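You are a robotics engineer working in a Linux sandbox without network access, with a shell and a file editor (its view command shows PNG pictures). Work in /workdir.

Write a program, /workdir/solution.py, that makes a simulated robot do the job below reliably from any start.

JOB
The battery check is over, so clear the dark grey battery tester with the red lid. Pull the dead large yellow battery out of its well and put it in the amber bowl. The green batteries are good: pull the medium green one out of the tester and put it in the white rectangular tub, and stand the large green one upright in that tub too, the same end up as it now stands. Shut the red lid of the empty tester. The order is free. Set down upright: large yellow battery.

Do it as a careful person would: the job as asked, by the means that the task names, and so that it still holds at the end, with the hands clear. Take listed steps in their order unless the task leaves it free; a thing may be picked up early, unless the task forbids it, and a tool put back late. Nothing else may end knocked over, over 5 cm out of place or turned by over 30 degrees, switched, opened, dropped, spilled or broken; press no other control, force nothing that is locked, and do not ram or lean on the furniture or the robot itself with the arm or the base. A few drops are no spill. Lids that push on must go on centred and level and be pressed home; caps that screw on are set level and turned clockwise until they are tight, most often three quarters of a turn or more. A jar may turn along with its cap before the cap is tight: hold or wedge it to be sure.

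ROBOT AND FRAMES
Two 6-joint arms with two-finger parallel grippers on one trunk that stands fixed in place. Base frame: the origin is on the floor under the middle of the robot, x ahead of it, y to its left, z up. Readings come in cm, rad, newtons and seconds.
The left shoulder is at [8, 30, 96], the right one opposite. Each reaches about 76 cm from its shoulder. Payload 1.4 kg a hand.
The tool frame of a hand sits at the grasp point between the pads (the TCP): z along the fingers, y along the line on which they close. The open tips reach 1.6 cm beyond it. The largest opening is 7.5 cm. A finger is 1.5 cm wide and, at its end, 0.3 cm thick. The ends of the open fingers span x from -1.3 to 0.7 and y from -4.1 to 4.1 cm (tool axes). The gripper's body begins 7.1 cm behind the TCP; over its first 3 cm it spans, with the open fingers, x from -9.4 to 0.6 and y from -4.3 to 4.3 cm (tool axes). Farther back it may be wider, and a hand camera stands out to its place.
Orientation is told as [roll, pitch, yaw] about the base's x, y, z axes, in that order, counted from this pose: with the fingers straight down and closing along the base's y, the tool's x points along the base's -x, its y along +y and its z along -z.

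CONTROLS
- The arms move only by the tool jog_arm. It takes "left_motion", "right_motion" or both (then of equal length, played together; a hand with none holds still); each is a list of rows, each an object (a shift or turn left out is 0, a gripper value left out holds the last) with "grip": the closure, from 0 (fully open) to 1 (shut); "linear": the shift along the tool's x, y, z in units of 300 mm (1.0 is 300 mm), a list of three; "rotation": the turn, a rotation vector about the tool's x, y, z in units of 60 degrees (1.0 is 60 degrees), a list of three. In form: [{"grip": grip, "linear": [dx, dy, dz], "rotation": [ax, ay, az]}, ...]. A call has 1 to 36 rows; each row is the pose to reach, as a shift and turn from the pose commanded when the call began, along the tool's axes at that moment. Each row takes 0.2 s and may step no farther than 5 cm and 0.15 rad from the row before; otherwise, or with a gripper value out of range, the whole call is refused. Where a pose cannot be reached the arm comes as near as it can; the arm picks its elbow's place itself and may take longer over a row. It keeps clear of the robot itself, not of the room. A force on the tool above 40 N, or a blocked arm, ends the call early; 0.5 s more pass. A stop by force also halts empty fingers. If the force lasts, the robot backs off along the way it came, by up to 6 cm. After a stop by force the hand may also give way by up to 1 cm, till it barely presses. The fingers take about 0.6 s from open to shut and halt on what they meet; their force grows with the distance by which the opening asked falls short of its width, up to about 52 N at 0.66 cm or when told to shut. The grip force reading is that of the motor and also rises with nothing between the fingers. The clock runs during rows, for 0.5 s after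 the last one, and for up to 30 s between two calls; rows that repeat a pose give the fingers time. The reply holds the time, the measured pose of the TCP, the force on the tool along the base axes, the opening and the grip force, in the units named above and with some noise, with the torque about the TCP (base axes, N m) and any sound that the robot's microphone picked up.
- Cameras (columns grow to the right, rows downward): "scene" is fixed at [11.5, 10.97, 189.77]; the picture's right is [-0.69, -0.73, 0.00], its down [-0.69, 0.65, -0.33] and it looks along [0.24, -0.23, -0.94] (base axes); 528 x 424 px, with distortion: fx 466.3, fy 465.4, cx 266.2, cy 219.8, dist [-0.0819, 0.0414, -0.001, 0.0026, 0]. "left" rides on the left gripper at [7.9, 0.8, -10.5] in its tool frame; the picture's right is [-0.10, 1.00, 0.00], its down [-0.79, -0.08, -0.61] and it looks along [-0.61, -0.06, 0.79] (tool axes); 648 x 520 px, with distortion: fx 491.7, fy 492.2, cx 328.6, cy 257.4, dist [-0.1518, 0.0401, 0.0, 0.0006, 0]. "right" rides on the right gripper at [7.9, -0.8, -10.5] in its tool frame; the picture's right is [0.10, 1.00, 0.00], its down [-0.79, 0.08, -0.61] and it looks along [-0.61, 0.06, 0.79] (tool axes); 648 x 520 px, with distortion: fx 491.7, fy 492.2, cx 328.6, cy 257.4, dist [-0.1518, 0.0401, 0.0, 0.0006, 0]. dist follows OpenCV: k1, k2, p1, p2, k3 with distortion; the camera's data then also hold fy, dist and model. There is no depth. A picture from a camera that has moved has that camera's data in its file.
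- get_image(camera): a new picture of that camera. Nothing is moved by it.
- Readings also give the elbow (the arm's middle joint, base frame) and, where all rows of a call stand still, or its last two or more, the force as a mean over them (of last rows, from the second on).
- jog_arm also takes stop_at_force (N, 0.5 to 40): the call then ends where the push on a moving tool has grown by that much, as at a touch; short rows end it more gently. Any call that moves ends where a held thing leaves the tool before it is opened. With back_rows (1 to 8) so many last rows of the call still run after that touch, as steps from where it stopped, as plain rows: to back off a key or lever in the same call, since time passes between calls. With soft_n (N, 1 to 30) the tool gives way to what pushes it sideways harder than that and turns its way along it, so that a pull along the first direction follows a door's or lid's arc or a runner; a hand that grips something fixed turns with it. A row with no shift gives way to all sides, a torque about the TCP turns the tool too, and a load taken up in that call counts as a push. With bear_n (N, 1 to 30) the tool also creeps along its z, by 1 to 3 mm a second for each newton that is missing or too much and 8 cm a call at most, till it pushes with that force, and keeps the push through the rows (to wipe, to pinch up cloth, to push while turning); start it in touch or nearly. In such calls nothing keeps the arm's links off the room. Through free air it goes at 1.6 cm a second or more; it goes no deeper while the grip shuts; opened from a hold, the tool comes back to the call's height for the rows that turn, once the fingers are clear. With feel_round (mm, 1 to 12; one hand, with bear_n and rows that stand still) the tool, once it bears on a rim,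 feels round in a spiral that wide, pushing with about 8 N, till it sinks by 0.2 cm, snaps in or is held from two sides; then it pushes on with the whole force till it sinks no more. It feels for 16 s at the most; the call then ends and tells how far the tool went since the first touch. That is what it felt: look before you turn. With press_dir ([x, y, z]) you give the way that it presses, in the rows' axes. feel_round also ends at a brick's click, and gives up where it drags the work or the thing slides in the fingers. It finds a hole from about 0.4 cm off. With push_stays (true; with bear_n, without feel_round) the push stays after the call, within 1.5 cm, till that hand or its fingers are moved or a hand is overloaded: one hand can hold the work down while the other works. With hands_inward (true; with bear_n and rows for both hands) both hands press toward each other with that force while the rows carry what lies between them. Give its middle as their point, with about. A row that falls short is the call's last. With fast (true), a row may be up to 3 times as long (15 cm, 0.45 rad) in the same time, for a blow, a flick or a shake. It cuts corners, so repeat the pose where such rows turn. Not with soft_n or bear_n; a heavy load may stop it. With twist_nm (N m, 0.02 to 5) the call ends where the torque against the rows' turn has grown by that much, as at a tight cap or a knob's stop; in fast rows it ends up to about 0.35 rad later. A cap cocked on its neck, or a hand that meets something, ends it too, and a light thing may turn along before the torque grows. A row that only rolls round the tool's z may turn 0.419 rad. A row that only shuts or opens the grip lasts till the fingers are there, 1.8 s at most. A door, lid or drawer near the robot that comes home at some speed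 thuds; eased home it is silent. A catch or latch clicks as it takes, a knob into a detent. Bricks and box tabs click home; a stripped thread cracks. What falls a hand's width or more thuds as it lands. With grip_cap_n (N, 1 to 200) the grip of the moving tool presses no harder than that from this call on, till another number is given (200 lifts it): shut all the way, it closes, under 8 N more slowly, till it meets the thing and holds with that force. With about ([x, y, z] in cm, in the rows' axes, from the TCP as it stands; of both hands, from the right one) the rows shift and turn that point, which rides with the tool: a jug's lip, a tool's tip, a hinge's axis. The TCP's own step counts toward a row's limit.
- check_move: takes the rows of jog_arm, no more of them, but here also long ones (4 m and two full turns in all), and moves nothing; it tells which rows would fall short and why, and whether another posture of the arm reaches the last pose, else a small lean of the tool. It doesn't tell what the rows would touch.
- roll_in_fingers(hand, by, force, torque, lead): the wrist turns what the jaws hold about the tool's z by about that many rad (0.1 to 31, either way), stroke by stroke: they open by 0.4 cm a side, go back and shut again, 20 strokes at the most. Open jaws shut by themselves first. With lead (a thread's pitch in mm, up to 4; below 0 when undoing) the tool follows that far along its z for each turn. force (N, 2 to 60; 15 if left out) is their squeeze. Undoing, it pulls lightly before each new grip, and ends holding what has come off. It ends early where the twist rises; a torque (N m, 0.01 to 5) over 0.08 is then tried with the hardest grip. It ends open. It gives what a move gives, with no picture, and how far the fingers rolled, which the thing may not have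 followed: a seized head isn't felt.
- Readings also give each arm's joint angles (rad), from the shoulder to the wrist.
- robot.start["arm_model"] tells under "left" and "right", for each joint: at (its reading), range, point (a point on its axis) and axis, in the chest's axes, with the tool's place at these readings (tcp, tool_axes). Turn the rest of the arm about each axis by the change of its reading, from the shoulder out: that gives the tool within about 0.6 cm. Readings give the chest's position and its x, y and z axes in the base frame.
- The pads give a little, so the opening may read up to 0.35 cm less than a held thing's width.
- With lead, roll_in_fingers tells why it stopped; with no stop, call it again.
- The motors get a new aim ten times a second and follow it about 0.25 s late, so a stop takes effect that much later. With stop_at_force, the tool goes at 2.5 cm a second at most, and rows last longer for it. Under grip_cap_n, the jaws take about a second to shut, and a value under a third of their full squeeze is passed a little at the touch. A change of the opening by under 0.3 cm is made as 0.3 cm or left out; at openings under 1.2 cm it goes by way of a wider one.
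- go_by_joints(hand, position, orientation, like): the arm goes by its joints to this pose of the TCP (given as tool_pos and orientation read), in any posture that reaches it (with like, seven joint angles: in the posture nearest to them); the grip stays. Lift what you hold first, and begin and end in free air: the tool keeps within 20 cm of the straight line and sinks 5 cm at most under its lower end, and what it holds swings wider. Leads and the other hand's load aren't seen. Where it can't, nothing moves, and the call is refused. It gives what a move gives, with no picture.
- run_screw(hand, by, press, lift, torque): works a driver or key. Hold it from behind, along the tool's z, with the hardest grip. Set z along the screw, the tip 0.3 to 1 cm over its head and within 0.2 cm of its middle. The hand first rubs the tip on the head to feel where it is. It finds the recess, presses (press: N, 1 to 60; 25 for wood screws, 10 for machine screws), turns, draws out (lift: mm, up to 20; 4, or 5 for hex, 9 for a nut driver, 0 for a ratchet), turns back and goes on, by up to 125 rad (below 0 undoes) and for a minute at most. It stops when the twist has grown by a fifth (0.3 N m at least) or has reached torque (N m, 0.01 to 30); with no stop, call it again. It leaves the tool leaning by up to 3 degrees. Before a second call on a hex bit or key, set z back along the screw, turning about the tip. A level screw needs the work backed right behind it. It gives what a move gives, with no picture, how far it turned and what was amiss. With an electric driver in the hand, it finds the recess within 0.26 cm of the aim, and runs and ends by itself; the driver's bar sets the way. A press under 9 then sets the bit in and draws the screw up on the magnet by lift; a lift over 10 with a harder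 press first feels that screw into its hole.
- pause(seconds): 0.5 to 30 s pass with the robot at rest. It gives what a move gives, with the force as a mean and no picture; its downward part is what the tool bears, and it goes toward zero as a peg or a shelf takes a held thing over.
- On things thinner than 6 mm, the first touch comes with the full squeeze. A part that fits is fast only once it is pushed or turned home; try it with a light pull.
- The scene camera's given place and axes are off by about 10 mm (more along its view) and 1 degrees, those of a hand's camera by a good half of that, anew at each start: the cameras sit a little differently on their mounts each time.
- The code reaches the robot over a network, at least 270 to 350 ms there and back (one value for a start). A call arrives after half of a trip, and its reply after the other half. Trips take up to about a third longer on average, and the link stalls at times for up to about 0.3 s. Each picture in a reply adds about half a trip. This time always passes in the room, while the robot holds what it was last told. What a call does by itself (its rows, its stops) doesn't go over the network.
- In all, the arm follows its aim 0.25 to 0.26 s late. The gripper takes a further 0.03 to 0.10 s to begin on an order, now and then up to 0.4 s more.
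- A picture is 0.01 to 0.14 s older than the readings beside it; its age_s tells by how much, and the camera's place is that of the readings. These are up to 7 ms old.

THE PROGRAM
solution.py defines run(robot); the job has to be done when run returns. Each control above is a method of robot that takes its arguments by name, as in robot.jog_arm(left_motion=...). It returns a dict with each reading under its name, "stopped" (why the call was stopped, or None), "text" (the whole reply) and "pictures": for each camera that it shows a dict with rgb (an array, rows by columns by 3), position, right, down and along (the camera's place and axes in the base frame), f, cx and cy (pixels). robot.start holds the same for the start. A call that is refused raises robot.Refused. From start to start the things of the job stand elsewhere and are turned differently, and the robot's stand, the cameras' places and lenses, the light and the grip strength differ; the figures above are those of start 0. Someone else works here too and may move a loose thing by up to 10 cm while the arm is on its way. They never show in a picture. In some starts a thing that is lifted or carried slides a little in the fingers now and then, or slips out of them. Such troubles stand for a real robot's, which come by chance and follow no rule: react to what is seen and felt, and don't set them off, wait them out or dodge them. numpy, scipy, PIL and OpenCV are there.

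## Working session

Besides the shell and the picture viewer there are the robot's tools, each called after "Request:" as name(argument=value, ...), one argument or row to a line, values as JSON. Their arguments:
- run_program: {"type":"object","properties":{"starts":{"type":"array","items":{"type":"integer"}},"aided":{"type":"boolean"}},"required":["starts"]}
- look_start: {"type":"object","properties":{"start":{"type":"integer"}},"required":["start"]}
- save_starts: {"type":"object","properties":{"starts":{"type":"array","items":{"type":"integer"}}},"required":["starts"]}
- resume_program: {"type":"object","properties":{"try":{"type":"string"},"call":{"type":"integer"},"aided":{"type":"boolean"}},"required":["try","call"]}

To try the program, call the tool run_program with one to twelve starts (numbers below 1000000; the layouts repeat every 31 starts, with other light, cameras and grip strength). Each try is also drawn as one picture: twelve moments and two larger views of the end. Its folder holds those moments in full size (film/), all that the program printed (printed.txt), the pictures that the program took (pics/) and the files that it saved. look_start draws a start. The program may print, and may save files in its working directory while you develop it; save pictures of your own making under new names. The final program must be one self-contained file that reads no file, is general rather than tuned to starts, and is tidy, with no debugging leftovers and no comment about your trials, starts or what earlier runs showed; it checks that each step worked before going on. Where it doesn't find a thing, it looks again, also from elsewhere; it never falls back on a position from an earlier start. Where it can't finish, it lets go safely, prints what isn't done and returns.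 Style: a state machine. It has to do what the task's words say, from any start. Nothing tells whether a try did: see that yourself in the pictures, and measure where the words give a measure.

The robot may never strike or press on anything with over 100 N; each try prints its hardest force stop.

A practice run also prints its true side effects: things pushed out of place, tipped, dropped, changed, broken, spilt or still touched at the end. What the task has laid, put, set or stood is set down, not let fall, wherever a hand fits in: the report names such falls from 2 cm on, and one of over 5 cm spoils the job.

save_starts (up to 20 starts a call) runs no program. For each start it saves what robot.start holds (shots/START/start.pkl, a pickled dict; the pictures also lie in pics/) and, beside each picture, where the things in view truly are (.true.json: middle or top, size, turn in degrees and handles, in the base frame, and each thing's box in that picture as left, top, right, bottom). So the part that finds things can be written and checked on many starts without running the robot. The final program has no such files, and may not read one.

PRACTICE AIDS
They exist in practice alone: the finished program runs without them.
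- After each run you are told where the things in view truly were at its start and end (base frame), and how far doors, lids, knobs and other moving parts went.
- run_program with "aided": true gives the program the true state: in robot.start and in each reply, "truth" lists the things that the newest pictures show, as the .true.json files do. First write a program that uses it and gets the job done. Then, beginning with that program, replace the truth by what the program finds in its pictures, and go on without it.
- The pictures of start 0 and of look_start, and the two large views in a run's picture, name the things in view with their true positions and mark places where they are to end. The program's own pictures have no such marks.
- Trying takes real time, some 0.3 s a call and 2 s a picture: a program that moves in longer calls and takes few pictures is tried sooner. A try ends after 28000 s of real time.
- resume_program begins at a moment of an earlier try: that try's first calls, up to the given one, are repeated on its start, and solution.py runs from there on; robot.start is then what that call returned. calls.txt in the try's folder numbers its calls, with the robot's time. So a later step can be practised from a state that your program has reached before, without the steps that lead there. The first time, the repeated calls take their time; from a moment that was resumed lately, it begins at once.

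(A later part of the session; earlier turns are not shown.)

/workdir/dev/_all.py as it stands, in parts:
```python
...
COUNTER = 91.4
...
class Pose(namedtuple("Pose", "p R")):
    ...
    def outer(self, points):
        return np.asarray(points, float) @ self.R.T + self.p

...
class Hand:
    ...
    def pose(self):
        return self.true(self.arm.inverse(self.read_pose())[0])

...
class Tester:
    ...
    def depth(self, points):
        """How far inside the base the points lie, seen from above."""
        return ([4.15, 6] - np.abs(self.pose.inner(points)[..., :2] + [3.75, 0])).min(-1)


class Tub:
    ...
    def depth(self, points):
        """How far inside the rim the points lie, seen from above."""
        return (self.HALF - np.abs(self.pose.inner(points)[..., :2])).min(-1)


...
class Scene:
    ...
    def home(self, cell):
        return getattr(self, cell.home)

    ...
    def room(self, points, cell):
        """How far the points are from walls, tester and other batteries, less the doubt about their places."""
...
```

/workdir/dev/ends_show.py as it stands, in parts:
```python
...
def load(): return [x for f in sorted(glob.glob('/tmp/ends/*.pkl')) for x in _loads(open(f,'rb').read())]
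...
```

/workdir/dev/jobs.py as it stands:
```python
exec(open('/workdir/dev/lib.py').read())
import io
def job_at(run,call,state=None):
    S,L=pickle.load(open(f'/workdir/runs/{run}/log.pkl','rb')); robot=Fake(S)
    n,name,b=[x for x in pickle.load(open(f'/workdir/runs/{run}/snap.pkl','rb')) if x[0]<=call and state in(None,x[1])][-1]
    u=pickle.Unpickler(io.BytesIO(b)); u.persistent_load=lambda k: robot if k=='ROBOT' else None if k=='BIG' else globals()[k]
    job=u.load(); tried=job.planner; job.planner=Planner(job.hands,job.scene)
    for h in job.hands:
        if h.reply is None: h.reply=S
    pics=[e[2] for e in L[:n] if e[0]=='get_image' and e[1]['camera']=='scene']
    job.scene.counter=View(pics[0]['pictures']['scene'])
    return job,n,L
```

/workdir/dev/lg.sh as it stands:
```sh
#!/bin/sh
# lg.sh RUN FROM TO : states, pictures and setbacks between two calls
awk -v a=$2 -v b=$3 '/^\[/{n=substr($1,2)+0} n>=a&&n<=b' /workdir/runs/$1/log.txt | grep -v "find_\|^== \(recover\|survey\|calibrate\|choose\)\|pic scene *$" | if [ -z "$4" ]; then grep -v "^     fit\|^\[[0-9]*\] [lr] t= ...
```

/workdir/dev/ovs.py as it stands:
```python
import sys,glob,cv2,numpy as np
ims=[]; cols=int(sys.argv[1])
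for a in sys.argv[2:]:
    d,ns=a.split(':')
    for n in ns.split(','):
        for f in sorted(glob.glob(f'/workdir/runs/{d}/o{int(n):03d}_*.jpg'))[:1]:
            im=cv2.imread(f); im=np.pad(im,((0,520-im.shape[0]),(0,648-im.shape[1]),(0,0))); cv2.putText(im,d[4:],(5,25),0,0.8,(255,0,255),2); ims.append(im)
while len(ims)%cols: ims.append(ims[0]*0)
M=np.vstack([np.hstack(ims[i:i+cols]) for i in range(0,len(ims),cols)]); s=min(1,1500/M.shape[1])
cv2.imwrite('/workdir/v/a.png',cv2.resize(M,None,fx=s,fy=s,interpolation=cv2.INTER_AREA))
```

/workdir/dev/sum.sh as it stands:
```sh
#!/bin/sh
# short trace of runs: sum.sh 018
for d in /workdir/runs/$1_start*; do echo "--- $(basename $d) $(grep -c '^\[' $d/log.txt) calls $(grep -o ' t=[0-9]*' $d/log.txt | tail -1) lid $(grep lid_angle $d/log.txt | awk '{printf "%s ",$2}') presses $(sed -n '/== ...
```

Request:
run_program(
  starts=[218,220,222,224,226,228,230,232,234,236,239,240],
  aided=true,
)

```text
start 218: the program ran to its end; ended at 573 s after 321 calls; force stops 0; side effects: none; picture: runs/074_start218/film.png
truly, at the start (base frame, cm): large battery middle [67.0, 18.4, 95.6], turned -90.0 degrees; amber bowl middle [66.9, 36.1, 93.6], turned -91.0 degrees; medium battery middle [67.0, 14.2, 96.2], turned -90.0 degrees; battery tub middle [58.6, -10.3, 93.4], turned 84.0 degrees; large battery middle [49.9, 5.0, 94.4], turned -103.0 degrees; battery tester lid middle [70.4, 15.0, 101.3], turned to 100.0 degrees (shut 0.0, open 100.0); battery tester middle [66.2, 15.0, 95.0], turned -90.0 degrees; led candle middle [75.6, -12.7, 99.3], turned 60.0 degrees; led candle middle [74.1, 52.4, 99.4], turned 10.0 degrees; bunch of bananas middle [77.8, -37.6, 107.7], turned -90.0 degrees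; banana stand middle [80.2, -35.8, 106.5], turned -90.0 degrees
truly, at the end (base frame, cm): large battery middle [66.5, 36.1, 95.0], turned -69.0 degrees; amber bowl middle [66.9, 36.1, 93.6], turned -91.0 degrees; medium battery middle [55.5, -17.0, 94.3], turned -94.0 degrees; battery tub middle [54.9, -14.8, 93.4], turned 84.0 degrees; large battery middle [56.0, -8.9, 94.8], turned -32.0 degrees; battery tester lid middle [67.4, 15.3, 99.2], turned to -0.0 degrees (shut 0.0, open 100.0); headlamp switch middle [61.7, -54.0, 98.2], slid to -0.0 (shut 0.0, open 0.2); headlamp head middle [61.0, -53.9, 95.0], turned to 0.0 degrees (shut 0.0, open 60.0); tail cap middle [60.5, -70.7, 107.2], turned -160.0 degrees; headlamp middle [65.4, -54.4, 95.8], turned -96.0 degrees; short flashlight switch middle [59.9, -68.9, 95.8], slid to -0.0 (shut 0.0, open 0.2)
truly, parts that move: battery tester lid turns from 0 (shut) to 100 (open) degrees: 100 at the start, -0 to 100 on the way, -0 at the end; headlamp head turns from 0 (shut) to 60 (open) degrees: 0 at the start, 0 to 0 on the way, 0 at the end; short flashlight switch slides from 0 (shut) to 2 (open) mm: -0 at the start, -0 to -0 on the way, -0 at the end; headlamp switch slides from 0 (shut) to 2 (open) mm: -0 at the start, -0 to -0 on the way, -0 at the end; tap lever turns from 0 (shut) to 35 (open) degrees: 0 at the start, 0 to 0 on the way, 0 at the end; soap pump head slides from 0 (shut) to 14 (open) mm: -0 at the start, -0 to -0 on the way, -0 at the end; two-way radio weather key slides from 0 (shut) to 2 (open) mm: -0 at the start, -0 to -0 on the way, -0 at the end; two-way radio one key slides from 0 (shut) to 1 (open) mm: -0 at the start, -0 to -0 on the way, -0 at the end
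carry: the right arm stopped: stopped in row 5 (right hand): the held thing left the tool; the commanded pose is now the measured one
carry: the right arm stopped: stopped in row 1 (right hand): the held thing left the tool; the commanded pose is now the measured one
The job is done.

start 220: the program ran to its end; ended at 344 s after 186 calls; force stops 0; side effects: none; picture: runs/074_start220/film.png
truly, at the start (base frame, cm): large battery middle [67.0, 18.4, 95.6], turned -90.0 degrees; amber bowl middle [60.0, 37.0, 93.6], turned 85.0 degrees; medium battery middle [67.0, 14.2, 96.2], turned -90.0 degrees; battery tub middle [60.8, -12.8, 93.4], turned -81.0 degrees; large battery middle [54.0, 11.7, 94.4], turned -51.0 degrees; battery tester lid middle [70.4, 15.0, 101.3], turned to 100.0 degrees (shut 0.0, open 100.0); battery tester middle [66.2, 15.0, 95.0], turned -90.0 degrees; headlamp head middle [61.0, -53.9, 95.0], turned to 0.0 degrees (shut 0.0, open 60.0); headlamp switch middle [61.7, -54.0, 98.2], slid to -0.0 (shut 0.0, open 0.2); headlamp middle [65.4, -54.4, 95.8], turned -96.0 degrees; led candle middle [75.6, -12.7, 99.3], turned 60.0 degrees; led candle middle [74.1, 52.4, 99.4], turned 10.0 degrees; headlamp band middle [69.0, -60.7, 93.1], its own corners [[63.3, -58.0, 91.5], [64.1, -50.4, 91.5], [64.1, -50.4, 94.7], [63.3, -58.0, 94.7]], 18% lying open; bunch of bananas middle [77.8, -37.6, 107.7], turned -90.0 degrees; banana stand middle [80.2, -35.8, 106.5], turned -90.0 degrees; led candle middle [74.4, -53.5, 100.6], turned 110.0 degrees
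truly, at the end (base frame, cm): large battery middle [60.8, 36.4, 95.0], turned -72.0 degrees; amber bowl middle [60.0, 37.0, 93.6], turned 85.0 degrees; medium battery middle [61.6, -14.7, 94.3], turned -90.0 degrees; battery tub middle [60.8, -12.8, 93.4], turned -81.0 degrees; large battery middle [60.3, -7.0, 94.8], turned -69.0 degrees; battery tester lid middle [67.4, 15.3, 99.2], turned to -0.0 degrees (shut 0.0, open 100.0); headlamp switch middle [61.7, -54.0, 98.2], slid to -0.0 (shut 0.0, open 0.2); headlamp head middle [61.0, -53.9, 95.0], turned to 0.0 degrees (shut 0.0, open 60.0); tail cap middle [60.5, -70.7, 107.2], turned -160.0 degrees; headlamp middle [65.4, -54.4, 95.8], turned -96.0 degrees; short flashlight switch middle [59.9, -68.9, 95.8], slid to -0.0 (shut 0.0, open 0.2)
truly, parts that move: battery tester lid turns from 0 (shut) to 100 (open) degrees: 100 at the start, -0 to 100 on the way, -0 at the end; headlamp head turns from 0 (shut) to 60 (open) degrees: 0 at the start, 0 to 0 on the way, 0 at the end; headlamp switch slides from 0 (shut) to 2 (open) mm: -0 at the start, -0 to -0 on the way, -0 at the end; two-way radio talk key slides from 0 (shut) to 2 (open) mm: -0 at the start, -0 to -0 on the way, -0 at the end; two-way radio power knob turns from 0 (shut) to 240 (open) degrees: 0 at the start, 0 to 0 on the way, 0 at the end; tap lever turns from 0 (shut) to 35 (open) degrees: 0 at the start, 0 to 0 on the way, 0 at the end; two-way radio weather key slides from 0 (shut) to 2 (open) mm: -0 at the start, -0 to -0 on the way, -0 at the end; two-way radio one key slides from 0 (shut) to 1 (open) mm: -0 at the start, -0 to -0 on the way, -0 at the end
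The job is done.

start 222: the program ran to its end; ended at 314 s after 168 calls; force stops 0; side effects: none; picture: runs/074_start222/film.png
truly, at the start (base frame, cm): large battery middle [67.0, 8.4, 95.6], turned -90.0 degrees; amber bowl middle [54.7, 30.0, 93.6], turned 12.0 degrees; medium battery middle [67.0, 4.2, 96.2], turned -90.0 degrees; battery tub middle [57.2, -17.0, 93.4], turned 136.0 degrees; large battery middle [50.0, 3.9, 94.4], turned -118.0 degrees; battery tester lid middle [70.4, 5.0, 101.3], turned to 100.0 degrees (shut 0.0, open 100.0); led candle middle [75.6, -22.7, 99.3], turned 60.0 degrees; battery tester middle [66.2, 5.0, 95.0], turned -90.0 degrees
truly, at the end (base frame, cm): large battery middle [56.7, 29.2, 95.0], turned -80.0 degrees; amber bowl middle [54.7, 30.0, 93.6], turned 12.0 degrees; medium battery middle [54.1, -14.0, 94.3], turned -119.0 degrees; battery tub middle [57.2, -17.0, 93.4], turned 136.0 degrees; large battery middle [60.3, -18.7, 94.8], turned -145.0 degrees; battery tester lid middle [67.2, 5.3, 99.2], turned to -0.0 degrees (shut 0.0, open 100.0); headlamp switch middle [61.7, -64.0, 98.2], slid to -0.0 (shut 0.0, open 0.2); headlamp head middle [61.0, -63.9, 95.0], turned to 0.0 degrees (shut 0.0, open 60.0)
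truly, parts that move: battery tester lid turns from 0 (shut) to 100 (open) degrees: 100 at the start, -0 to 100 on the way, -0 at the end; headlamp head turns from 0 (shut) to 60 (open) degrees: 0 at the start, 0 to 0 on the way, 0 at the end; two-way radio talk key slides from 0 (shut) to 2 (open) mm: -0 at the start, -0 to -0 on the way, -0 at the end; two-way radio power knob turns from 0 (shut) to 240 (open) degrees: 0 at the start, 0 to 0 on the way, 0 at the end; two-way radio weather key slides from 0 (shut) to 2 (open) mm: -0 at the start, -0 to -0 on the way, -0 at the end; two-way radio one key slides from 0 (shut) to 1 (open) mm: -0 at the start, -0 to -0 on the way, -0 at the end; two-way radio four key slides from 0 (shut) to 1 (open) mm: -0 at the start, -0 to -0 on the way, -0 at the end; two-way radio seven key slides from 0 (shut) to 1 (open) mm: -0 at the start, -0 to -0 on the way, -0 at the end
The job is done.

start 224: the program ran to its end; ended at 316 s after 173 calls; force stops 0; side effects: none; picture: runs/074_start224/film.png
truly, at the start (base frame, cm): large battery middle [57.0, -1.6, 95.6], turned -90.0 degrees; amber bowl middle [46.0, 17.2, 93.6], turned 164.0 degrees; medium battery middle [57.0, -5.8, 96.2], turned -90.0 degrees; battery tub middle [48.2, -32.5, 93.4], turned 180.0 degrees; large battery middle [37.7, -15.0, 94.4], turned -17.0 degrees; battery tester lid middle [60.4, -5.0, 101.3], turned to 100.0 degrees (shut 0.0, open 100.0); led candle middle [64.1, 32.4, 99.4], turned 10.0 degrees; headlamp head middle [51.0, -73.9, 95.0], turned to 0.0 degrees (shut 0.0, open 60.0); tub lid middle [40.4, 70.3, 101.6], turned -88.0 degrees; petroleum jelly tub middle [40.4, 70.3, 96.1], turned -88.0 degrees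; bunch of bananas middle [67.6, 51.3, 108.7], turned -90.0 degrees; led candle middle [65.6, -32.7, 99.3], turned 60.0 degrees; headlamp middle [55.4, -74.4, 95.8], turned -96.0 degrees; battery tester middle [56.2, -5.0, 95.0], turned -90.0 degrees
truly, at the end (base frame, cm): large battery middle [45.1, 16.0, 95.0], turned -47.0 degrees; amber bowl middle [46.0, 17.2, 93.6], turned 163.0 degrees; medium battery middle [45.0, -33.0, 93.1], turned 86.0 degrees; battery tub middle [48.4, -32.6, 93.4], turned 179.0 degrees; large battery middle [52.7, -32.7, 94.8], turned -92.0 degrees; battery tester lid middle [57.5, -5.2, 99.2], turned to -0.0 degrees (shut 0.0, open 100.0); tub lid middle [40.4, 70.3, 101.6], turned -88.0 degrees; petroleum jelly tub middle [40.4, 70.3, 96.1], turned -88.0 degrees; led candle middle [64.1, 32.4, 99.4], turned 10.0 degrees; headlamp head middle [51.0, -73.9, 95.0], turned to 0.0 degrees (shut 0.0, open 60.0); led candle middle [65.6, -32.7, 99.3], turned 60.0 degrees; bag of cotton balls middle [44.5, 80.6, 101.9]; bunch of bananas middle [67.6, 51.3, 108.7], turned -90.0 degrees
truly, parts that move: battery tester lid turns from 0 (shut) to 100 (open) degrees: 100 at the start, -0 to 100 on the way, -0 at the end; headlamp head turns from 0 (shut) to 60 (open) degrees: 0 at the start, 0 to 0 on the way, 0 at the end; two-way radio talk key slides from 0 (shut) to 2 (open) mm: -0 at the start, -0 to -0 on the way, -0 at the end; two-way radio power knob turns from 0 (shut) to 240 (open) degrees: 0 at the start, 0 to 0 on the way, 0 at the end; tap lever turns from 0 (shut) to 35 (open) degrees: 0 at the start, 0 to 0 on the way, 0 at the end; two-way radio seven key slides from 0 (shut) to 1 (open) mm: -0 at the start, -0 to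 -0 on the way, -0 at the end; two-way radio four key slides from 0 (shut) to 1 (open) mm: -0 at the start, -0 to -0 on the way, -0 at the end; two-way radio nine key slides from 0 (shut) to 1 (open) mm: -0 at the start, -0 to -0 on the way, -0 at the end
carry: the right arm stopped: stopped in row 8 (right hand): the held thing left the tool; the commanded pose is now the measured one
The job is done.

start 226: the program ran to its end; ended at 263 s after 154 calls; force stops 0; side effects: none; picture: runs/074_start226/film.png
truly, at the start (base frame, cm): large battery middle [57.0, 8.4, 95.6], turned -90.0 degrees; amber bowl middle [44.1, 32.8, 93.6], turned 179.0 degrees; medium battery middle [57.0, 4.2, 96.2], turned -90.0 degrees; battery tub middle [47.3, -16.2, 93.4], turned 117.0 degrees; large battery middle [41.4, 9.5, 94.4], turned -101.0 degrees; battery tester lid middle [60.4, 5.0, 101.3], turned to 100.0 degrees (shut 0.0, open 100.0); led candle middle [65.6, -22.7, 99.3], turned 60.0 degrees; tub lid middle [40.4, 80.3, 101.6], turned -88.0 degrees; petroleum jelly tub middle [40.4, 80.3, 96.1], turned -88.0 degrees; led candle middle [64.1, 42.4, 99.4], turned 10.0 degrees; battery tester middle [56.2, 5.0, 95.0], turned -90.0 degrees
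truly, at the end (base frame, cm): large battery middle [45.7, 31.0, 95.0], turned -74.0 degrees; amber bowl middle [44.1, 32.8, 93.6], turned 179.0 degrees; medium battery middle [45.3, -12.5, 94.3], turned -124.0 degrees; battery tub middle [47.3, -16.2, 93.4], turned 117.0 degrees; large battery middle [49.9, -18.6, 94.8], turned -135.0 degrees; battery tester lid middle [57.4, 5.1, 99.2], turned to -0.0 degrees (shut 0.0, open 100.0); headlamp switch middle [51.7, -64.0, 98.2], slid to -0.0 (shut 0.0, open 0.2); headlamp head middle [51.0, -63.9, 95.0], turned to 0.0 degrees (shut 0.0, open 60.0); led candle middle [64.1, 42.4, 99.4], turned 10.0 degrees; headlamp middle [55.4, -64.4, 95.8], turned -96.0 degrees; tub lid middle [40.4, 80.3, 101.6], turned -88.0 degrees; bunch of bananas middle [67.8, -47.6, 107.7], turned -90.0 degrees; petroleum jelly tub middle [40.4, 80.3, 96.1], turned -88.0 degrees; led candle middle [64.4, -63.5, 100.6], turned 110.0 degrees; bunch of bananas middle [67.6, 61.3, 108.7], turned -90.0 degrees; led candle middle [65.6, -22.7, 99.3], turned 60.0 degrees
truly, parts that move: battery tester lid turns from 0 (shut) to 100 (open) degrees: 100 at the start, -0 to 100 on the way, -0 at the end; two-way radio talk key slides from 0 (shut) to 2 (open) mm: -0 at the start, -0 to -0 on the way, -0 at the end; two-way radio weather key slides from 0 (shut) to 2 (open) mm: -0 at the start, -0 to -0 on the way, -0 at the end; two-way radio one key slides from 0 (shut) to 1 (open) mm: -0 at the start, -0 to -0 on the way, -0 at the end; two-way radio four key slides from 0 (shut) to 1 (open) mm: -0 at the start, -0 to -0 on the way, -0 at the end; two-way radio seven key slides from 0 (shut) to 1 (open) mm: -0 at the start, -0 to -0 on the way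, -0 at the end; two-way radio two key slides from 0 (shut) to 1 (open) mm: -0 at the start, -0 to -0 on the way, -0 at the end; two-way radio eight key slides from 0 (shut) to 1 (open) mm: -0 at the start, -0 to -0 on the way, -0 at the end
The job is done.

start 228: the program ran to its end; ended at 267 s after 146 calls; force stops 0; side effects: none; picture: runs/074_start228/film.png
truly, at the start (base frame, cm): large battery middle [52.0, 3.4, 95.6], turned -90.0 degrees; amber bowl middle [45.1, 21.0, 93.6], turned -177.0 degrees; medium battery middle [52.0, -0.8, 96.2], turned -90.0 degrees; battery tub middle [42.7, -32.5, 93.4], turned 20.0 degrees; large battery middle [50.6, -12.3, 94.4], turned -55.0 degrees; battery tester lid middle [55.4, 0.0, 101.3], turned to 100.0 degrees (shut 0.0, open 100.0); led candle middle [59.1, 37.4, 99.4], turned 10.0 degrees; headlamp head middle [46.0, -68.9, 95.0], turned to 0.0 degrees (shut 0.0, open 60.0); battery tester middle [51.2, 0.0, 95.0], turned -90.0 degrees; bunch of bananas middle [62.8, -52.6, 107.7], turned -90.0 degrees; led candle middle [60.6, -27.7, 99.3], turned 60.0 degrees; banana stand middle [65.2, -50.8, 106.5], turned -90.0 degrees; banana stand middle [65.1, 55.7, 106.5], turned -90.0 degrees
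truly, at the end (base frame, cm): large battery middle [44.5, 21.9, 95.0], turned -52.0 degrees; amber bowl middle [45.1, 21.0, 93.6], turned -177.0 degrees; medium battery middle [42.4, -32.5, 94.3], turned -108.0 degrees; battery tub middle [42.7, -32.5, 93.4], turned 20.0 degrees; large battery middle [48.3, -30.3, 94.8], turned -80.0 degrees; battery tester lid middle [52.4, -0.3, 99.2], turned to -0.0 degrees (shut 0.0, open 100.0); headlamp switch middle [46.7, -69.0, 98.2], slid to -0.0 (shut 0.0, open 0.2); headlamp head middle [46.0, -68.9, 95.0], turned to 0.0 degrees (shut 0.0, open 60.0); led candle middle [59.1, 37.4, 99.4], turned 10.0 degrees; bunch of bananas middle [62.8, -52.6, 107.7], turned -90.0 degrees; led candle middle [60.6, -27.7, 99.3], turned 60.0 degrees; headlamp middle [50.4, -69.4, 95.8], turned -96.0 degrees; banana stand middle [65.2, -50.8, 106.5], turned -90.0 degrees; led candle middle [59.4, -68.5, 100.6], turned 110.0 degrees
truly, parts that move: battery tester lid turns from 0 (shut) to 100 (open) degrees: 100 at the start, -0 to 100 on the way, -0 at the end; headlamp head turns from 0 (shut) to 60 (open) degrees: 0 at the start, 0 to 0 on the way, 0 at the end; two-way radio talk key slides from 0 (shut) to 2 (open) mm: -0 at the start, -0 to -0 on the way, -0 at the end; two-way radio power knob turns from 0 (shut) to 240 (open) degrees: 0 at the start, 0 to 0 on the way, 0 at the end; two-way radio five key slides from 0 (shut) to 1 (open) mm: -0 at the start, -0 to -0 on the way, -0 at the end; two-way radio eight key slides from 0 (shut) to 1 (open) mm: -0 at the start, -0 to -0 on the way, -0 at the end; two-way radio three key slides from 0 (shut) to 1 (open) mm: -0 at the start, -0 to -0 on the way, -0 at the end; two-way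 radio six key slides from 0 (shut) to 1 (open) mm: -0 at the start, -0 to -0 on the way, -0 at the end
The job is done.

start 230: the program ran to its end; ended at 359 s after 193 calls; force stops 0; side effects: none; picture: runs/074_start230/film.png
truly, at the start (base frame, cm): large battery middle [67.0, -11.6, 95.6], turned -90.0 degrees; amber bowl middle [58.9, 18.9, 93.6], turned 4.0 degrees; medium battery middle [67.0, -15.8, 96.2], turned -90.0 degrees; battery tub middle [59.3, -38.1, 93.4], turned 66.0 degrees; large battery middle [48.0, -21.0, 94.4], turned -35.0 degrees; battery tester lid middle [70.4, -15.0, 101.3], turned to 100.0 degrees (shut 0.0, open 100.0); battery tester middle [66.2, -15.0, 95.0], turned -90.0 degrees; led candle middle [74.1, 22.4, 99.4], turned 10.0 degrees; led candle middle [75.6, -42.7, 99.3], turned 60.0 degrees; bunch of bananas middle [77.6, 41.3, 108.7], turned -90.0 degrees; banana stand middle [80.1, 40.7, 106.5], turned -90.0 degrees
truly, at the end (base frame, cm): large battery middle [59.3, 17.3, 95.0], turned -65.0 degrees; amber bowl middle [58.9, 18.9, 93.6], turned 4.0 degrees; medium battery middle [58.6, -41.2, 94.3], turned -115.0 degrees; battery tub middle [59.3, -38.1, 93.4], turned 66.0 degrees; large battery middle [61.8, -34.0, 94.8], turned -42.0 degrees; battery tester lid middle [67.4, -15.2, 99.2], turned to -0.0 degrees (shut 0.0, open 100.0)
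truly, parts that move: battery tester lid turns from 0 (shut) to 100 (open) degrees: 100 at the start, -0 to 100 on the way, -0 at the end; two-way radio weather key slides from 0 (shut) to 2 (open) mm: -0 at the start, -0 to -0 on the way, -0 at the end; two-way radio one key slides from 0 (shut) to 1 (open) mm: -0 at the start, -0 to -0 on the way, -0 at the end; two-way radio four key slides from 0 (shut) to 1 (open) mm: -0 at the start, -0 to -0 on the way, -0 at the end; two-way radio seven key slides from 0 (shut) to 1 (open) mm: -0 at the start, -0 to -0 on the way, -0 at the end; two-way radio two key slides from 0 (shut) to 1 (open) mm: -0 at the start, -0 to -0 on the way, -0 at the end; two-way radio five key slides from 0 (shut) to 1 (open) mm: -0 at the start, -0 to -0 on the way, -0 at the end; two-way radio eight key slides from 0 (shut) to 1 (open) mm: -0 at the start, -0 to -0 on the way, -0 at the end
aim: the large green battery is not where it was
carry: the right arm stopped: stopped in row 9 (right hand): the held thing left the tool; the commanded pose is now the measured one
The job is done.

start 232: the program ran to its end; ended at 279 s after 157 calls; force stops 0; side effects: none; picture: runs/074_start232/film.png
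truly, at the start (base frame, cm): large battery middle [67.0, 18.4, 95.6], turned -90.0 degrees; amber bowl middle [65.4, 34.7, 93.6], turned 4.0 degrees; medium battery middle [67.0, 14.2, 96.2], turned -90.0 degrees; battery tub middle [57.5, -13.4, 93.4], turned 123.0 degrees; large battery middle [50.3, 2.4, 94.4], turned 145.0 degrees; battery tester lid middle [70.4, 15.0, 101.3], turned to 100.0 degrees (shut 0.0, open 100.0); battery tester middle [66.2, 15.0, 95.0], turned -90.0 degrees; headlamp head middle [61.0, -53.9, 95.0], turned to 0.0 degrees (shut 0.0, open 60.0); headlamp middle [65.4, -54.4, 95.8], turned -96.0 degrees; led candle middle [75.6, -12.7, 99.3], turned 60.0 degrees; led candle middle [74.1, 52.4, 99.4], turned 10.0 degrees; headlamp band middle [69.0, -60.7, 93.1], its own corners [[63.3, -58.0, 91.5], [64.1, -50.4, 91.5], [64.1, -50.4, 94.7], [63.3, -58.0, 94.7]], 18% lying open; bunch of bananas middle [77.8, -37.6, 107.7], turned -90.0 degrees; banana stand middle [80.2, -35.8, 106.5], turned -90.0 degrees; led candle middle [74.4, -53.5, 100.6], turned 110.0 degrees
truly, at the end (base frame, cm): large battery middle [66.0, 33.7, 95.0], turned -75.0 degrees; amber bowl middle [65.4, 34.7, 93.6], turned 3.0 degrees; medium battery middle [54.8, -10.2, 94.3], turned -115.0 degrees; battery tub middle [57.5, -13.4, 93.4], turned 122.0 degrees; large battery middle [59.6, -16.3, 94.8], turned 123.0 degrees; battery tester lid middle [67.3, 15.2, 99.2], turned to -0.0 degrees (shut 0.0, open 100.0); headlamp switch middle [61.7, -54.0, 98.2], slid to -0.0 (shut 0.0, open 0.2); headlamp head middle [61.0, -53.9, 95.0], turned to 0.0 degrees (shut 0.0, open 60.0); tail cap middle [60.5, -70.7, 107.2], turned -160.0 degrees; short flashlight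 switch middle [59.9, -68.9, 95.8], slid to -0.0 (shut 0.0, open 0.2); headlamp middle [65.4, -54.4, 95.8], turned -96.0 degrees
truly, parts that move: battery tester lid turns from 0 (shut) to 100 (open) degrees: 100 at the start, -0 to 100 on the way, -0 at the end; headlamp head turns from 0 (shut) to 60 (open) degrees: 0 at the start, 0 to 0 on the way, 0 at the end; headlamp switch slides from 0 (shut) to 2 (open) mm: -0 at the start, -0 to -0 on the way, -0 at the end; short flashlight switch slides from 0 (shut) to 2 (open) mm: -0 at the start, -0 to -0 on the way, -0 at the end; two-way radio talk key slides from 0 (shut) to 2 (open) mm: -0 at the start, -0 to -0 on the way, -0 at the end; two-way radio power knob turns from 0 (shut) to 240 (open) degrees: 0 at the start, 0 to 0 on the way, 0 at the end; two-way radio weather key slides from 0 (shut) to 2 (open) mm: -0 at the start, -0 to -0 on the way, -0 at the end; two-way radio one key slides from 0 (shut) to 1 (open) mm: -0 at the start, -0 to -0 on the way, -0 at the end
The job is done.

start 234: the program ran to its end; ended at 267 s after 141 calls; force stops 0; side effects: none; picture: runs/074_start234/film.png
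truly, at the start (base frame, cm): large battery middle [52.0, 3.4, 95.6], turned -90.0 degrees; amber bowl middle [38.9, 27.3, 93.6], turned -99.0 degrees; medium battery middle [52.0, -0.8, 96.2], turned -90.0 degrees; battery tub middle [42.0, -29.1, 93.4], turned 96.0 degrees; large battery middle [48.0, -13.2, 94.4], turned -109.0 degrees; battery tester lid middle [55.4, 0.0, 101.3], turned to 100.0 degrees (shut 0.0, open 100.0); led candle middle [59.1, 37.4, 99.4], turned 10.0 degrees; headlamp head middle [46.0, -68.9, 95.0], turned to 0.0 degrees (shut 0.0, open 60.0); battery tester middle [51.2, 0.0, 95.0], turned -90.0 degrees; bunch of bananas middle [62.8, -52.6, 107.7], turned -90.0 degrees; bunch of bananas middle [62.6, 56.3, 108.7], turned -90.0 degrees; led candle middle [60.6, -27.7, 99.3], turned 60.0 degrees; banana stand middle [65.2, -50.8, 106.5], turned -90.0 degrees; banana stand middle [65.1, 55.7, 106.5], turned -90.0 degrees
truly, at the end (base frame, cm): large battery middle [37.2, 26.5, 95.0], turned -44.0 degrees; amber bowl middle [38.9, 27.3, 93.6], turned -99.0 degrees; medium battery middle [42.5, -23.7, 94.3], turned -94.0 degrees; battery tub middle [42.0, -29.1, 93.4], turned 96.0 degrees; large battery middle [43.4, -31.8, 94.8], turned -113.0 degrees; battery tester lid middle [52.5, -0.1, 99.2], turned to -0.0 degrees (shut 0.0, open 100.0); headlamp switch middle [46.7, -69.0, 98.2], slid to -0.0 (shut 0.0, open 0.2); headlamp head middle [46.0, -68.9, 95.0], turned to 0.0 degrees (shut 0.0, open 60.0); led candle middle [59.1, 37.4, 99.4], turned 10.0 degrees; bunch of bananas middle [62.8, -52.6, 107.7], turned -90.0 degrees; headlamp middle [50.4, -69.4, 95.8], turned -96.0 degrees; bunch of bananas middle [62.6, 56.3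, 108.7], turned -90.0 degrees; led candle middle [60.6, -27.7, 99.3], turned 60.0 degrees; led candle middle [59.4, -68.5, 100.6], turned 110.0 degrees; banana stand middle [65.2, -50.8, 106.5], turned -90.0 degrees; banana stand middle [65.1, 55.7, 106.5], turned -90.0 degrees
truly, parts that move: battery tester lid turns from 0 (shut) to 100 (open) degrees: 100 at the start, -0 to 100 on the way, -0 at the end; headlamp head turns from 0 (shut) to 60 (open) degrees: 0 at the start, 0 to 0 on the way, 0 at the end; two-way radio weather key slides from 0 (shut) to 2 (open) mm: -0 at the start, -0 to -0 on the way, -0 at the end; two-way radio eight key slides from 0 (shut) to 1 (open) mm: -0 at the start, -0 to -0 on the way, -0 at the end; two-way radio five key slides from 0 (shut) to 1 (open) mm: -0 at the start, -0 to -0 on the way, -0 at the end; two-way radio two key slides from 0 (shut) to 1 (open) mm: -0 at the start, -0 to -0 on the way, -0 at the end; two-way radio talk key slides from 0 (shut) to 2 (open) mm: -0 at the start, -0 to -0 on the way, -0 at the end; two-way radio six key slides from 0 (shut) to 1 (open) mm: -0 at the start, -0 to -0 on the way, -0 at the end
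The job is done.

start 236: the program ran to its end; ended at 396 s after 213 calls; force stops 0; side effects: none; picture: runs/074_start236/film.png
truly, at the start (base frame, cm): large battery middle [67.0, 18.4, 95.6], turned -90.0 degrees; amber bowl middle [65.1, 34.1, 93.6], turned 91.0 degrees; medium battery middle [67.0, 14.2, 96.2], turned -90.0 degrees; battery tub middle [57.4, -16.7, 93.4], turned 96.0 degrees; large battery middle [54.1, 6.6, 94.4], turned -28.0 degrees; battery tester lid middle [70.4, 15.0, 101.3], turned to 100.0 degrees (shut 0.0, open 100.0); battery tester middle [66.2, 15.0, 95.0], turned -90.0 degrees; headlamp head middle [61.0, -53.9, 95.0], turned to 0.0 degrees (shut 0.0, open 60.0); headlamp middle [65.4, -54.4, 95.8], turned -96.0 degrees; led candle middle [75.6, -12.7, 99.3], turned 60.0 degrees; led candle middle [74.1, 52.4, 99.4], turned 10.0 degrees; headlamp band middle [69.0, -60.7, 93.1], its own corners [[63.3, -58.0, 91.5], [64.1, -50.4, 91.5], [64.1, -50.4, 94.7], [63.3, -58.0, 94.7]], 18% lying open; bunch of bananas middle [77.8, -37.6, 107.7], turned -90.0 degrees; banana stand middle [80.2, -35.8, 106.5], turned -90.0 degrees
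truly, at the end (base frame, cm): large battery middle [65.7, 33.7, 95.0], turned -76.0 degrees; amber bowl middle [65.1, 34.1, 93.6], turned 91.0 degrees; medium battery middle [59.1, -20.3, 94.3], turned -109.0 degrees; battery tub middle [57.4, -16.7, 93.4], turned 96.0 degrees; large battery middle [57.8, -12.3, 94.8], turned -37.0 degrees; battery tester lid middle [67.0, 15.3, 99.2], turned to -0.0 degrees (shut 0.0, open 100.0); headlamp switch middle [61.7, -54.0, 98.2], slid to -0.0 (shut 0.0, open 0.2); headlamp head middle [61.0, -53.9, 95.0], turned to 0.0 degrees (shut 0.0, open 60.0); tail cap middle [60.5, -70.7, 107.2], turned -160.0 degrees; short flashlight switch middle [59.9, -68.9, 95.8], slid to -0.0 (shut 0.0, open 0.2); headlamp middle [65.4, -54.4, 95.8], turned -96.0 degrees
truly, parts that move: battery tester lid turns from 0 (shut) to 100 (open) degrees: 100 at the start, -0 to 100 on the way, -0 at the end; headlamp head turns from 0 (shut) to 60 (open) degrees: 0 at the start, 0 to 0 on the way, 0 at the end; headlamp switch slides from 0 (shut) to 2 (open) mm: -0 at the start, -0 to -0 on the way, -0 at the end; two-way radio talk key slides from 0 (shut) to 2 (open) mm: -0 at the start, -0 to -0 on the way, -0 at the end; two-way radio power knob turns from 0 (shut) to 240 (open) degrees: 0 at the start, 0 to 0 on the way, 0 at the end; two-way radio weather key slides from 0 (shut) to 2 (open) mm: -0 at the start, -0 to -0 on the way, -0 at the end; two-way radio one key slides from 0 (shut) to 1 (open) mm: -0 at the start, -0 to -0 on the way, -0 at the end; two-way radio four key slides from 0 (shut) to 1 (open) mm: -0 at the start, -0 to -0 on the way, -0 at the end
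aim: the large green battery is not where it was
The job is done.

start 239: the program ran to its end; ended at 410 s after 227 calls; force stops 0; side effects: none; picture: runs/074_start239/film.png
truly, at the start (base frame, cm): large battery middle [67.0, 18.4, 95.6], turned -90.0 degrees; amber bowl middle [65.7, 34.3, 93.6], turned -100.0 degrees; medium battery middle [67.0, 14.2, 96.2], turned -90.0 degrees; battery tub middle [56.4, -19.6, 93.4], turned 159.0 degrees; large battery middle [47.6, 10.7, 94.4], turned 9.0 degrees; battery tester lid middle [70.4, 15.0, 101.3], turned to 100.0 degrees (shut 0.0, open 100.0); battery tester middle [66.2, 15.0, 95.0], turned -90.0 degrees; headlamp head middle [61.0, -53.9, 95.0], turned to 0.0 degrees (shut 0.0, open 60.0); led candle middle [74.1, 52.4, 99.4], turned 10.0 degrees; headlamp middle [65.4, -54.4, 95.8], turned -96.0 degrees
truly, at the end (base frame, cm): large battery middle [66.7, 33.5, 95.0], turned -74.0 degrees; amber bowl middle [65.7, 34.3, 93.6], turned -100.0 degrees; medium battery middle [60.5, -20.9, 94.3], turned -60.0 degrees; battery tub middle [56.4, -19.6, 93.4], turned 159.0 degrees; large battery middle [54.1, -17.5, 94.8], turned -20.0 degrees; battery tester lid middle [67.4, 15.2, 99.2], turned to -0.0 degrees (shut 0.0, open 100.0); headlamp switch middle [61.7, -54.0, 98.2], slid to -0.0 (shut 0.0, open 0.2); headlamp head middle [61.0, -53.9, 95.0], turned to 0.0 degrees (shut 0.0, open 60.0); tail cap middle [60.5, -70.7, 107.2], turned -160.0 degrees; headlamp middle [65.4, -54.4, 95.8], turned -96.0 degrees; short flashlight switch middle [59.9, -68.9, 95.8], slid to -0.0 (shut 0.0, open 0.2)
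truly, parts that move: battery tester lid turns from 0 (shut) to 100 (open) degrees: 100 at the start, -0 to 100 on the way, -0 at the end; headlamp head turns from 0 (shut) to 60 (open) degrees: 0 at the start, 0 to 0 on the way, 0 at the end; headlamp switch slides from 0 (shut) to 2 (open) mm: -0 at the start, -0 to -0 on the way, -0 at the end; two-way radio talk key slides from 0 (shut) to 2 (open) mm: -0 at the start, -0 to -0 on the way, -0 at the end; two-way radio power knob turns from 0 (shut) to 240 (open) degrees: 0 at the start, 0 to 0 on the way, 0 at the end; two-way radio weather key slides from 0 (shut) to 2 (open) mm: -0 at the start, -0 to -0 on the way, -0 at the end; two-way radio two key slides from 0 (shut) to 1 (open) mm: -0 at the start, -0 to -0 on the way, -0 at the end; two-way radio one key slides from 0 (shut) to 1 (open) mm: -0 at the start, -0 to -0 on the way, -0 at the end
lift: the large green battery has slid in the fingers
The job is done.

start 240: the program ran to its end; ended at 266 s after 149 calls; force stops 0; side effects: none; picture: runs/074_start240/film.png
truly, at the start (base frame, cm): large battery middle [52.0, 13.4, 95.6], turned -90.0 degrees; amber bowl middle [51.6, 28.3, 93.6], turned 89.0 degrees; medium battery middle [52.0, 9.2, 96.2], turned -90.0 degrees; battery tub middle [44.2, -8.8, 93.4], turned 91.0 degrees; large battery middle [36.3, 16.3, 94.4], turned 145.0 degrees; battery tester lid middle [55.4, 10.0, 101.3], turned to 100.0 degrees (shut 0.0, open 100.0); battery tester middle [51.2, 10.0, 95.0], turned -90.0 degrees; led candle middle [59.1, 47.4, 99.4], turned 10.0 degrees; headlamp band middle [54.0, -65.7, 93.1], its own corners [[48.3, -63.0, 91.5], [49.1, -55.4, 91.5], [49.1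, -55.4, 94.7], [48.3, -63.0, 94.7]], 18% lying open; led candle middle [59.4, -58.5, 100.6], turned 110.0 degrees; bunch of bananas middle [62.8, -42.6, 107.7], turned -90.0 degrees; banana stand middle [65.2, -40.8, 106.5], turned -90.0 degrees
truly, at the end (base frame, cm): large battery middle [52.8, 27.4, 95.0], turned -83.0 degrees; amber bowl middle [51.6, 28.3, 93.6], turned 89.0 degrees; medium battery middle [44.5, -13.0, 94.3], turned -98.0 degrees; battery tub middle [44.2, -8.8, 93.4], turned 91.0 degrees; large battery middle [44.8, -3.8, 94.8], turned 123.0 degrees; battery tester lid middle [52.4, 10.2, 99.2], turned to -0.0 degrees (shut 0.0, open 100.0); headlamp switch middle [46.7, -59.0, 98.2], slid to -0.0 (shut 0.0, open 0.2); headlamp head middle [46.0, -58.9, 95.0], turned to 0.0 degrees (shut 0.0, open 60.0); headlamp middle [50.4, -59.4, 95.8], turned -96.0 degrees; led candle middle [59.1, 47.4, 99.4], turned 10.0 degrees; bunch of bananas middle [62.8, -42.6, 107.7], turned -90.0 degrees; led candle middle [59.4, -58.5, 100.6], turned 110.0 degrees; short flashlight switch middle [44.9, -73.9, 95.8], slid to -0.0 (shut 0.0, open 0.2); headlamp band middle [54.0, -65.7, 93.1], its own corners [[48.3, -63.0, 91.5], [49.1, -55.4, 91.5], [49.1, -55.4, 94.7], [48.3, -63.0, 94.7]], 18% lying open; short flashlight middle [45.5, -75.7, 98.8], turned -160.0 degrees; banana stand middle [65.2, -40.8, 106.5], turned -90.0 degrees
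truly, parts that move: battery tester lid turns from 0 (shut) to 100 (open) degrees: 100 at the start, -0 to 100 on the way, -0 at the end; tap lever turns from 0 (shut) to 35 (open) degrees: 0 at the start, 0 to 0 on the way, 0 at the end; soap pump head slides from 0 (shut) to 14 (open) mm: -0 at the start, -0 to -0 on the way, -0 at the end; two-way radio weather key slides from 0 (shut) to 2 (open) mm: -0 at the start, -0 to -0 on the way, -0 at the end; two-way radio one key slides from 0 (shut) to 1 (open) mm: -0 at the start, -0 to -0 on the way, -0 at the end; two-way radio four key slides from 0 (shut) to 1 (open) mm: -0 at the start, -0 to -0 on the way, -0 at the end; two-way radio seven key slides from 0 (shut) to 1 (open) mm: -0 at the start, -0 to -0 on the way, -0 at the end; two-way radio two key slides from 0 (shut) to 1 (open) mm: -0 at the start, -0 to -0 on the way, -0 at the end
The job is done.
```

```bash
cd /workdir && dev/sum.sh 074 | grep -v "== search"; cat > dev/t13.py <<'EOF'
exec(open('/workdir/dev/jobs.py').read())
import sys,glob
for d in sorted(sum((glob.glob(f'/workdir/runs/{r}_start*') for r in sys.argv[1:]),[])):
    run=d.split('/')[-1]
    S,L=pickle.load(open(d+'/log.pkl','rb'))
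    for i,(n,k,r) in enumerate(L):
        if r.get('stopped') and 'left the tool' in r['stopped']:
            job,m,_=job_at(run,i); h=job.hand; h.reply=r; c=job.cell
            P=h.pose@job.held
            print(run,i+1,c.name,'at',P.p.round(1),'lowest',(P.outer(c.rims)[:,2].min()-COUNTER).round(1),'room',job.scene.room(P.outer(c.rims),c).min().round(1),'home depth',job.scene.home(c).depth(P.p).round(1),'held',job.held.p.round(1),'F',r[h.side+'_ft_force'])
EOF
python3 dev/t13.py 074
```

```text
--- 074_start218 321 calls  t=572 lid 100 0  presses 17 clicks 1
[43] carry the right arm stopped: stopped in row 5 (right hand): the held thing left the tool; the commanded pose i
[75] carry the right arm stopped: stopped in row 1 (right hand): the held thing left the tool; the commanded pose i
[84] == examine large green battery 
--- 074_start220 186 calls  t=344 lid 100 0  presses 9 clicks 1
--- 074_start222 168 calls  t=314 lid 100 1  presses 22 clicks 1
--- 074_start224 173 calls  t=316 lid 100 1  presses 8 clicks 1
[80] carry the right arm stopped: stopped in row 8 (right hand): the held thing left the tool; the commanded pose i
--- 074_start226 154 calls  t=262 lid 100 1  presses 8 clicks 1
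--- 074_start228 146 calls  t=267 lid 100 1  presses 15 clicks 1
--- 074_start230 193 calls  t=358 lid 100 0  presses 16 clicks 1
[21] aim the large green battery is not where it was
[111] carry the right arm stopped: stopped in row 9 (right hand): the held thing left the tool; the commanded pose i
--- 074_start232 157 calls  t=279 lid 100 0  presses 11 clicks 1
--- 074_start234 141 calls  t=267 lid 100 1  presses 10 clicks 1
--- 074_start236 213 calls  t=395 lid 100 0  presses 7 clicks 1
[26] aim the large green battery is not where it was
--- 074_start239 227 calls  t=410 lid 100 0  presses 14 clicks 1
--- 074_start240 149 calls  t=266 lid 100 1  presses 13 clicks 1
074_start218 43 large green battery at [ 51.6   1.  100.6] lowest 6.1 room 1.5 home depth -0.5 held [ 1.1 -0.   1.1] F [0.2, 0.2, 0.4]
074_start218 75 large green battery at [52.7  7.9 96.1] lowest 3.1 room 3.4 home depth -7.5 held [-0. -0.  1.] F [-3.5, -1.8, -1.5]
074_start224 80 medium green battery at [ 52.2 -16.1  99.9] lowest 6.0 room 4.6 home depth -9.9 held [0.8 0.1 1.1] F [0.5, 0.0, -0.6]
074_start230 111 large yellow battery at [ 55.4  -4.3 101.8] lowest 7.2 room 6.0 home depth -13.3 held [1.2 0.  1. ] F [0.4, 0.3, 0.4]
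```

```bash
cd /workdir && dev/lg.sh 074_start218 52 86 all | cut -c1-190; python3 dev/ovs.py 3 074_start218:57,63,73
```

```text
[52] l t=114 n=21 read=[ 27.42  42.86 108.57] F=[ 2.  -0.1  3.1] w=7.51 gf=0.1  
== aim large green side o4.9 ruNone push None right t 135 tilt 45 yaw 39 slope -8 skew 0 at [51.9   8.35 93.04] up [ 0.67  0.75 -0.01]
[53] r t=119 n=22 read=[ 44.27   1.08 106.95] F=[-5.7 -4.  -4. ] w=7.51 gf=0.0  
[54] r t=120 n=5 read=[ 46.65   3.09 101.06] F=[-2.4 -1.4  0.9] w=7.51 gf=0.0  
[55] pic right 
     fit [52.31  8.05 93.13] up=[0.63 0.77 0.01] f=0.62 
     end_evidence 0.28
[56] r t=123 n=4 read=[51.42  7.67 98.5 ] F=[-10.5  -8.7  -4.6] w=4.88 gf=0.1  
== reach large green 
[57] r t=124 n=3 read=[52.3   8.26 97.4 ] F=[-6.  -5.1 -1.5] w=4.88 gf=0.0  
[58] r t=125 n=1 read=[52.26  8.26 97.09] F=[1.  0.2 2.4] w=4.88 gf=0.0  
[59] r t=126 n=1 read=[52.1   8.13 96.59] F=[2.  2.2 1.9] w=4.88 gf=0.1  
[60] r t=127 n=1 read=[51.91  7.91 96.14] F=[2.8 2.3 0.9] w=4.88 gf=0.0  
[61] r t=128 n=1 read=[51.77  7.7  96.09] F=[-4.4 -3.8 -2.4] w=4.88 gf=0.1  
[62] pic right 
     fit [52.36  7.75 93.19] up=[0.64 0.77 0.  ] f=0.46 tool [ 0.46 -0.28  3.64]
     end_evidence 0.73
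[63] r t=130 n=1 read=[52.04  7.41 96.18] F=[-0.8  0.1 -1.3] w=4.88 gf=0.1  
[64] r t=131 n=1 read=[51.88  7.37 96.19] F=[-2.9 -2.6 -1.9] w=4.88 gf=0.1  
[65] r t=132 n=1 read=[51.97  7.54 96.34] F=[ 1.5  0.9 -1.2] w=4.88 gf=0.0  
[66] r t=133 n=1 read=[52.08  7.69 96.97] F=[-1.6 -1.1 -1.8] w=4.88 gf=0.1  
[67] r t=134 n=1 read=[52.11  7.67 96.92] F=[5.1 4.1 0.8] w=4.88 gf=0.1  
[68] pic right 
     fit [52.31  7.71 93.2 ] up=[0.64 0.77 0.  ] f=0.51 
     end_evidence 0.57
[69] r t=136 n=7 read=[53.11  8.3  93.91] F=[-2.6 -2.7  0. ] w=4.88 gf=0.1  
== close large green 
[70] r t=138 n=3 read=[53.2   8.35 93.98] F=[-5.  -4.   0.1] w=3.22 gf=54.7  
== lift large green 
[71] r t=140 n=7 read=[52.74  7.9  95.8 ] F=[-8.1 -5.6 -4.2] w=3.22 gf=55.0  
[72] r t=141 n=1 read=[53.4   8.4  96.93] F=[2.2 2.2 1. ] w=3.29 gf=0.0  
[73] pic right large[54.8, 7.1, 93.1]t90
     fit [52.74  7.51 95.82] up=[0.64 0.77 0.09] f=0.10 tool [ 0.4  -0.22  1.23]
     fit [52.58  7.96 94.23] up=[ 0.69  0.71 -0.14] f=0.21 tool [1.3  0.43 2.47]
     fit [52.78  8.16 94.16] up=[ 0.69  0.71 -0.14] f=0.20 tool [1.14 0.42 2.72]
     fit [53.19  8.55 97.6 ] up=[0.59 0.75 0.29] f=0.27 tool [-1.64 -0.12  0.7 ]
     fit [52.39  7.08 95.25] up=[ 0.67  0.71 -0.21] f=0.05 tool [ 1.19 -0.17  1.25]
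     fit [52.48  7.27 97.16] up=[0.38 0.56 0.73] f=0.00 tool [-0.29 -0.39  0.04]
     fit [52.66  6.77 95.27] up=[ 0.61  0.56 -0.56] f=0.16 tool [ 1.25 -0.58  1.24]
== carry large green 
[74] pic scene large[55.2, 6.7, 93.1]t90
     route [([51.06,  6.7 , 99.54]), ([ 51.25, -12.2 ,  99.55]), ([ 51.4 , -27.1 ,  99.71]), ([ 51.44, -31.1 ,  98.55])]
[75] r t=151 n=23 read=[53.46  8.46 96.85] F=[-3.5 -1.8 -1.5] w=0.0 gf=41.0 stopped in row 1 (right hand): the held thing left the tool; 
!! SETBACK carry the right arm stopped: stopped in row 1 (right hand): the held thing left the tool; 
[76] r t=152 n=3 read=[53.61  8.52 97.04] F=[-2.6 -1.1 -1.3] w=0.0 gf=41.0  
[77] r t=154 n=3 read=[53.68  8.6  97.44] F=[-4.  -3.5 -2.1] w=4.85 gf=0.1  
[78] r t=156 n=7 read=[ 51.87   7.01 102.71] F=[8.9 7.8 4. ] w=4.85 gf=0.1  
[79] r t=158 n=4 read=[ 49.4    4.96 107.36] F=[ 1.1  1.6 -0.5] w=7.51 gf=0.1  
[80] r t=163 n=23 read=[ 27.28 -42.3  108.93] F=[2.7 0.4 3.7] w=7.51 gf=0.1  
== search large green 
     patches [([54.38,  6.05])]
[83] l t=170 n=20 read=[ 47.31  14.15 106.8 ] F=[-3.4  1.5 -3.3] w=7.51 gf=0.1  
[84] pic left 
     fit [52.87  5.81 94.51] up=[-0.02 -0.01 -1.  ] f=0.21 
     fit [53.52  4.83 94.22] up=[0.02 0.01 1.  ] f=0.23 
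     fit [54.42  6.36 93.19] up=[ 0.71  0.71 -0.01] f=0.86 
     fit [53.55  5.45 93.18] up=[-0.71 -0.71  0.01] f=0.89 
     fit [54.42  6.36 93.19] up=[ 0.71  0.71 -0.01] f=0.87 
     fit [53.55  5.45 93.17] up=[-0.7  -0.71  0.  ] f=0.90 
     fit [53.32  6.46 93.88] up=[-0.15  0.84  0.52] f=0.50 
     fit [52.72  6.02 94.55] up=[-0.26  0.51  0.82] f=0.37 
     fit [51.92  5.52 94.13] up=[-0.9  -0.13  0.41] f=0.43 
     fit [53.2   6.97 94.13] up=[-0.72  0.39  0.57] f=0.48 
     end_evidence -0.06
== examine large green 
[85] l t=174 n=4 read=[ 46.37  14.06 106.91] F=[ 6.4 -1.3  4.4] w=7.51 gf=0.1  
[86] pic left 
     fit [54.42  6.36 93.27] up=[ 0.7   0.71 -0.01] f=0.86 
     end_evidence -0.01
```

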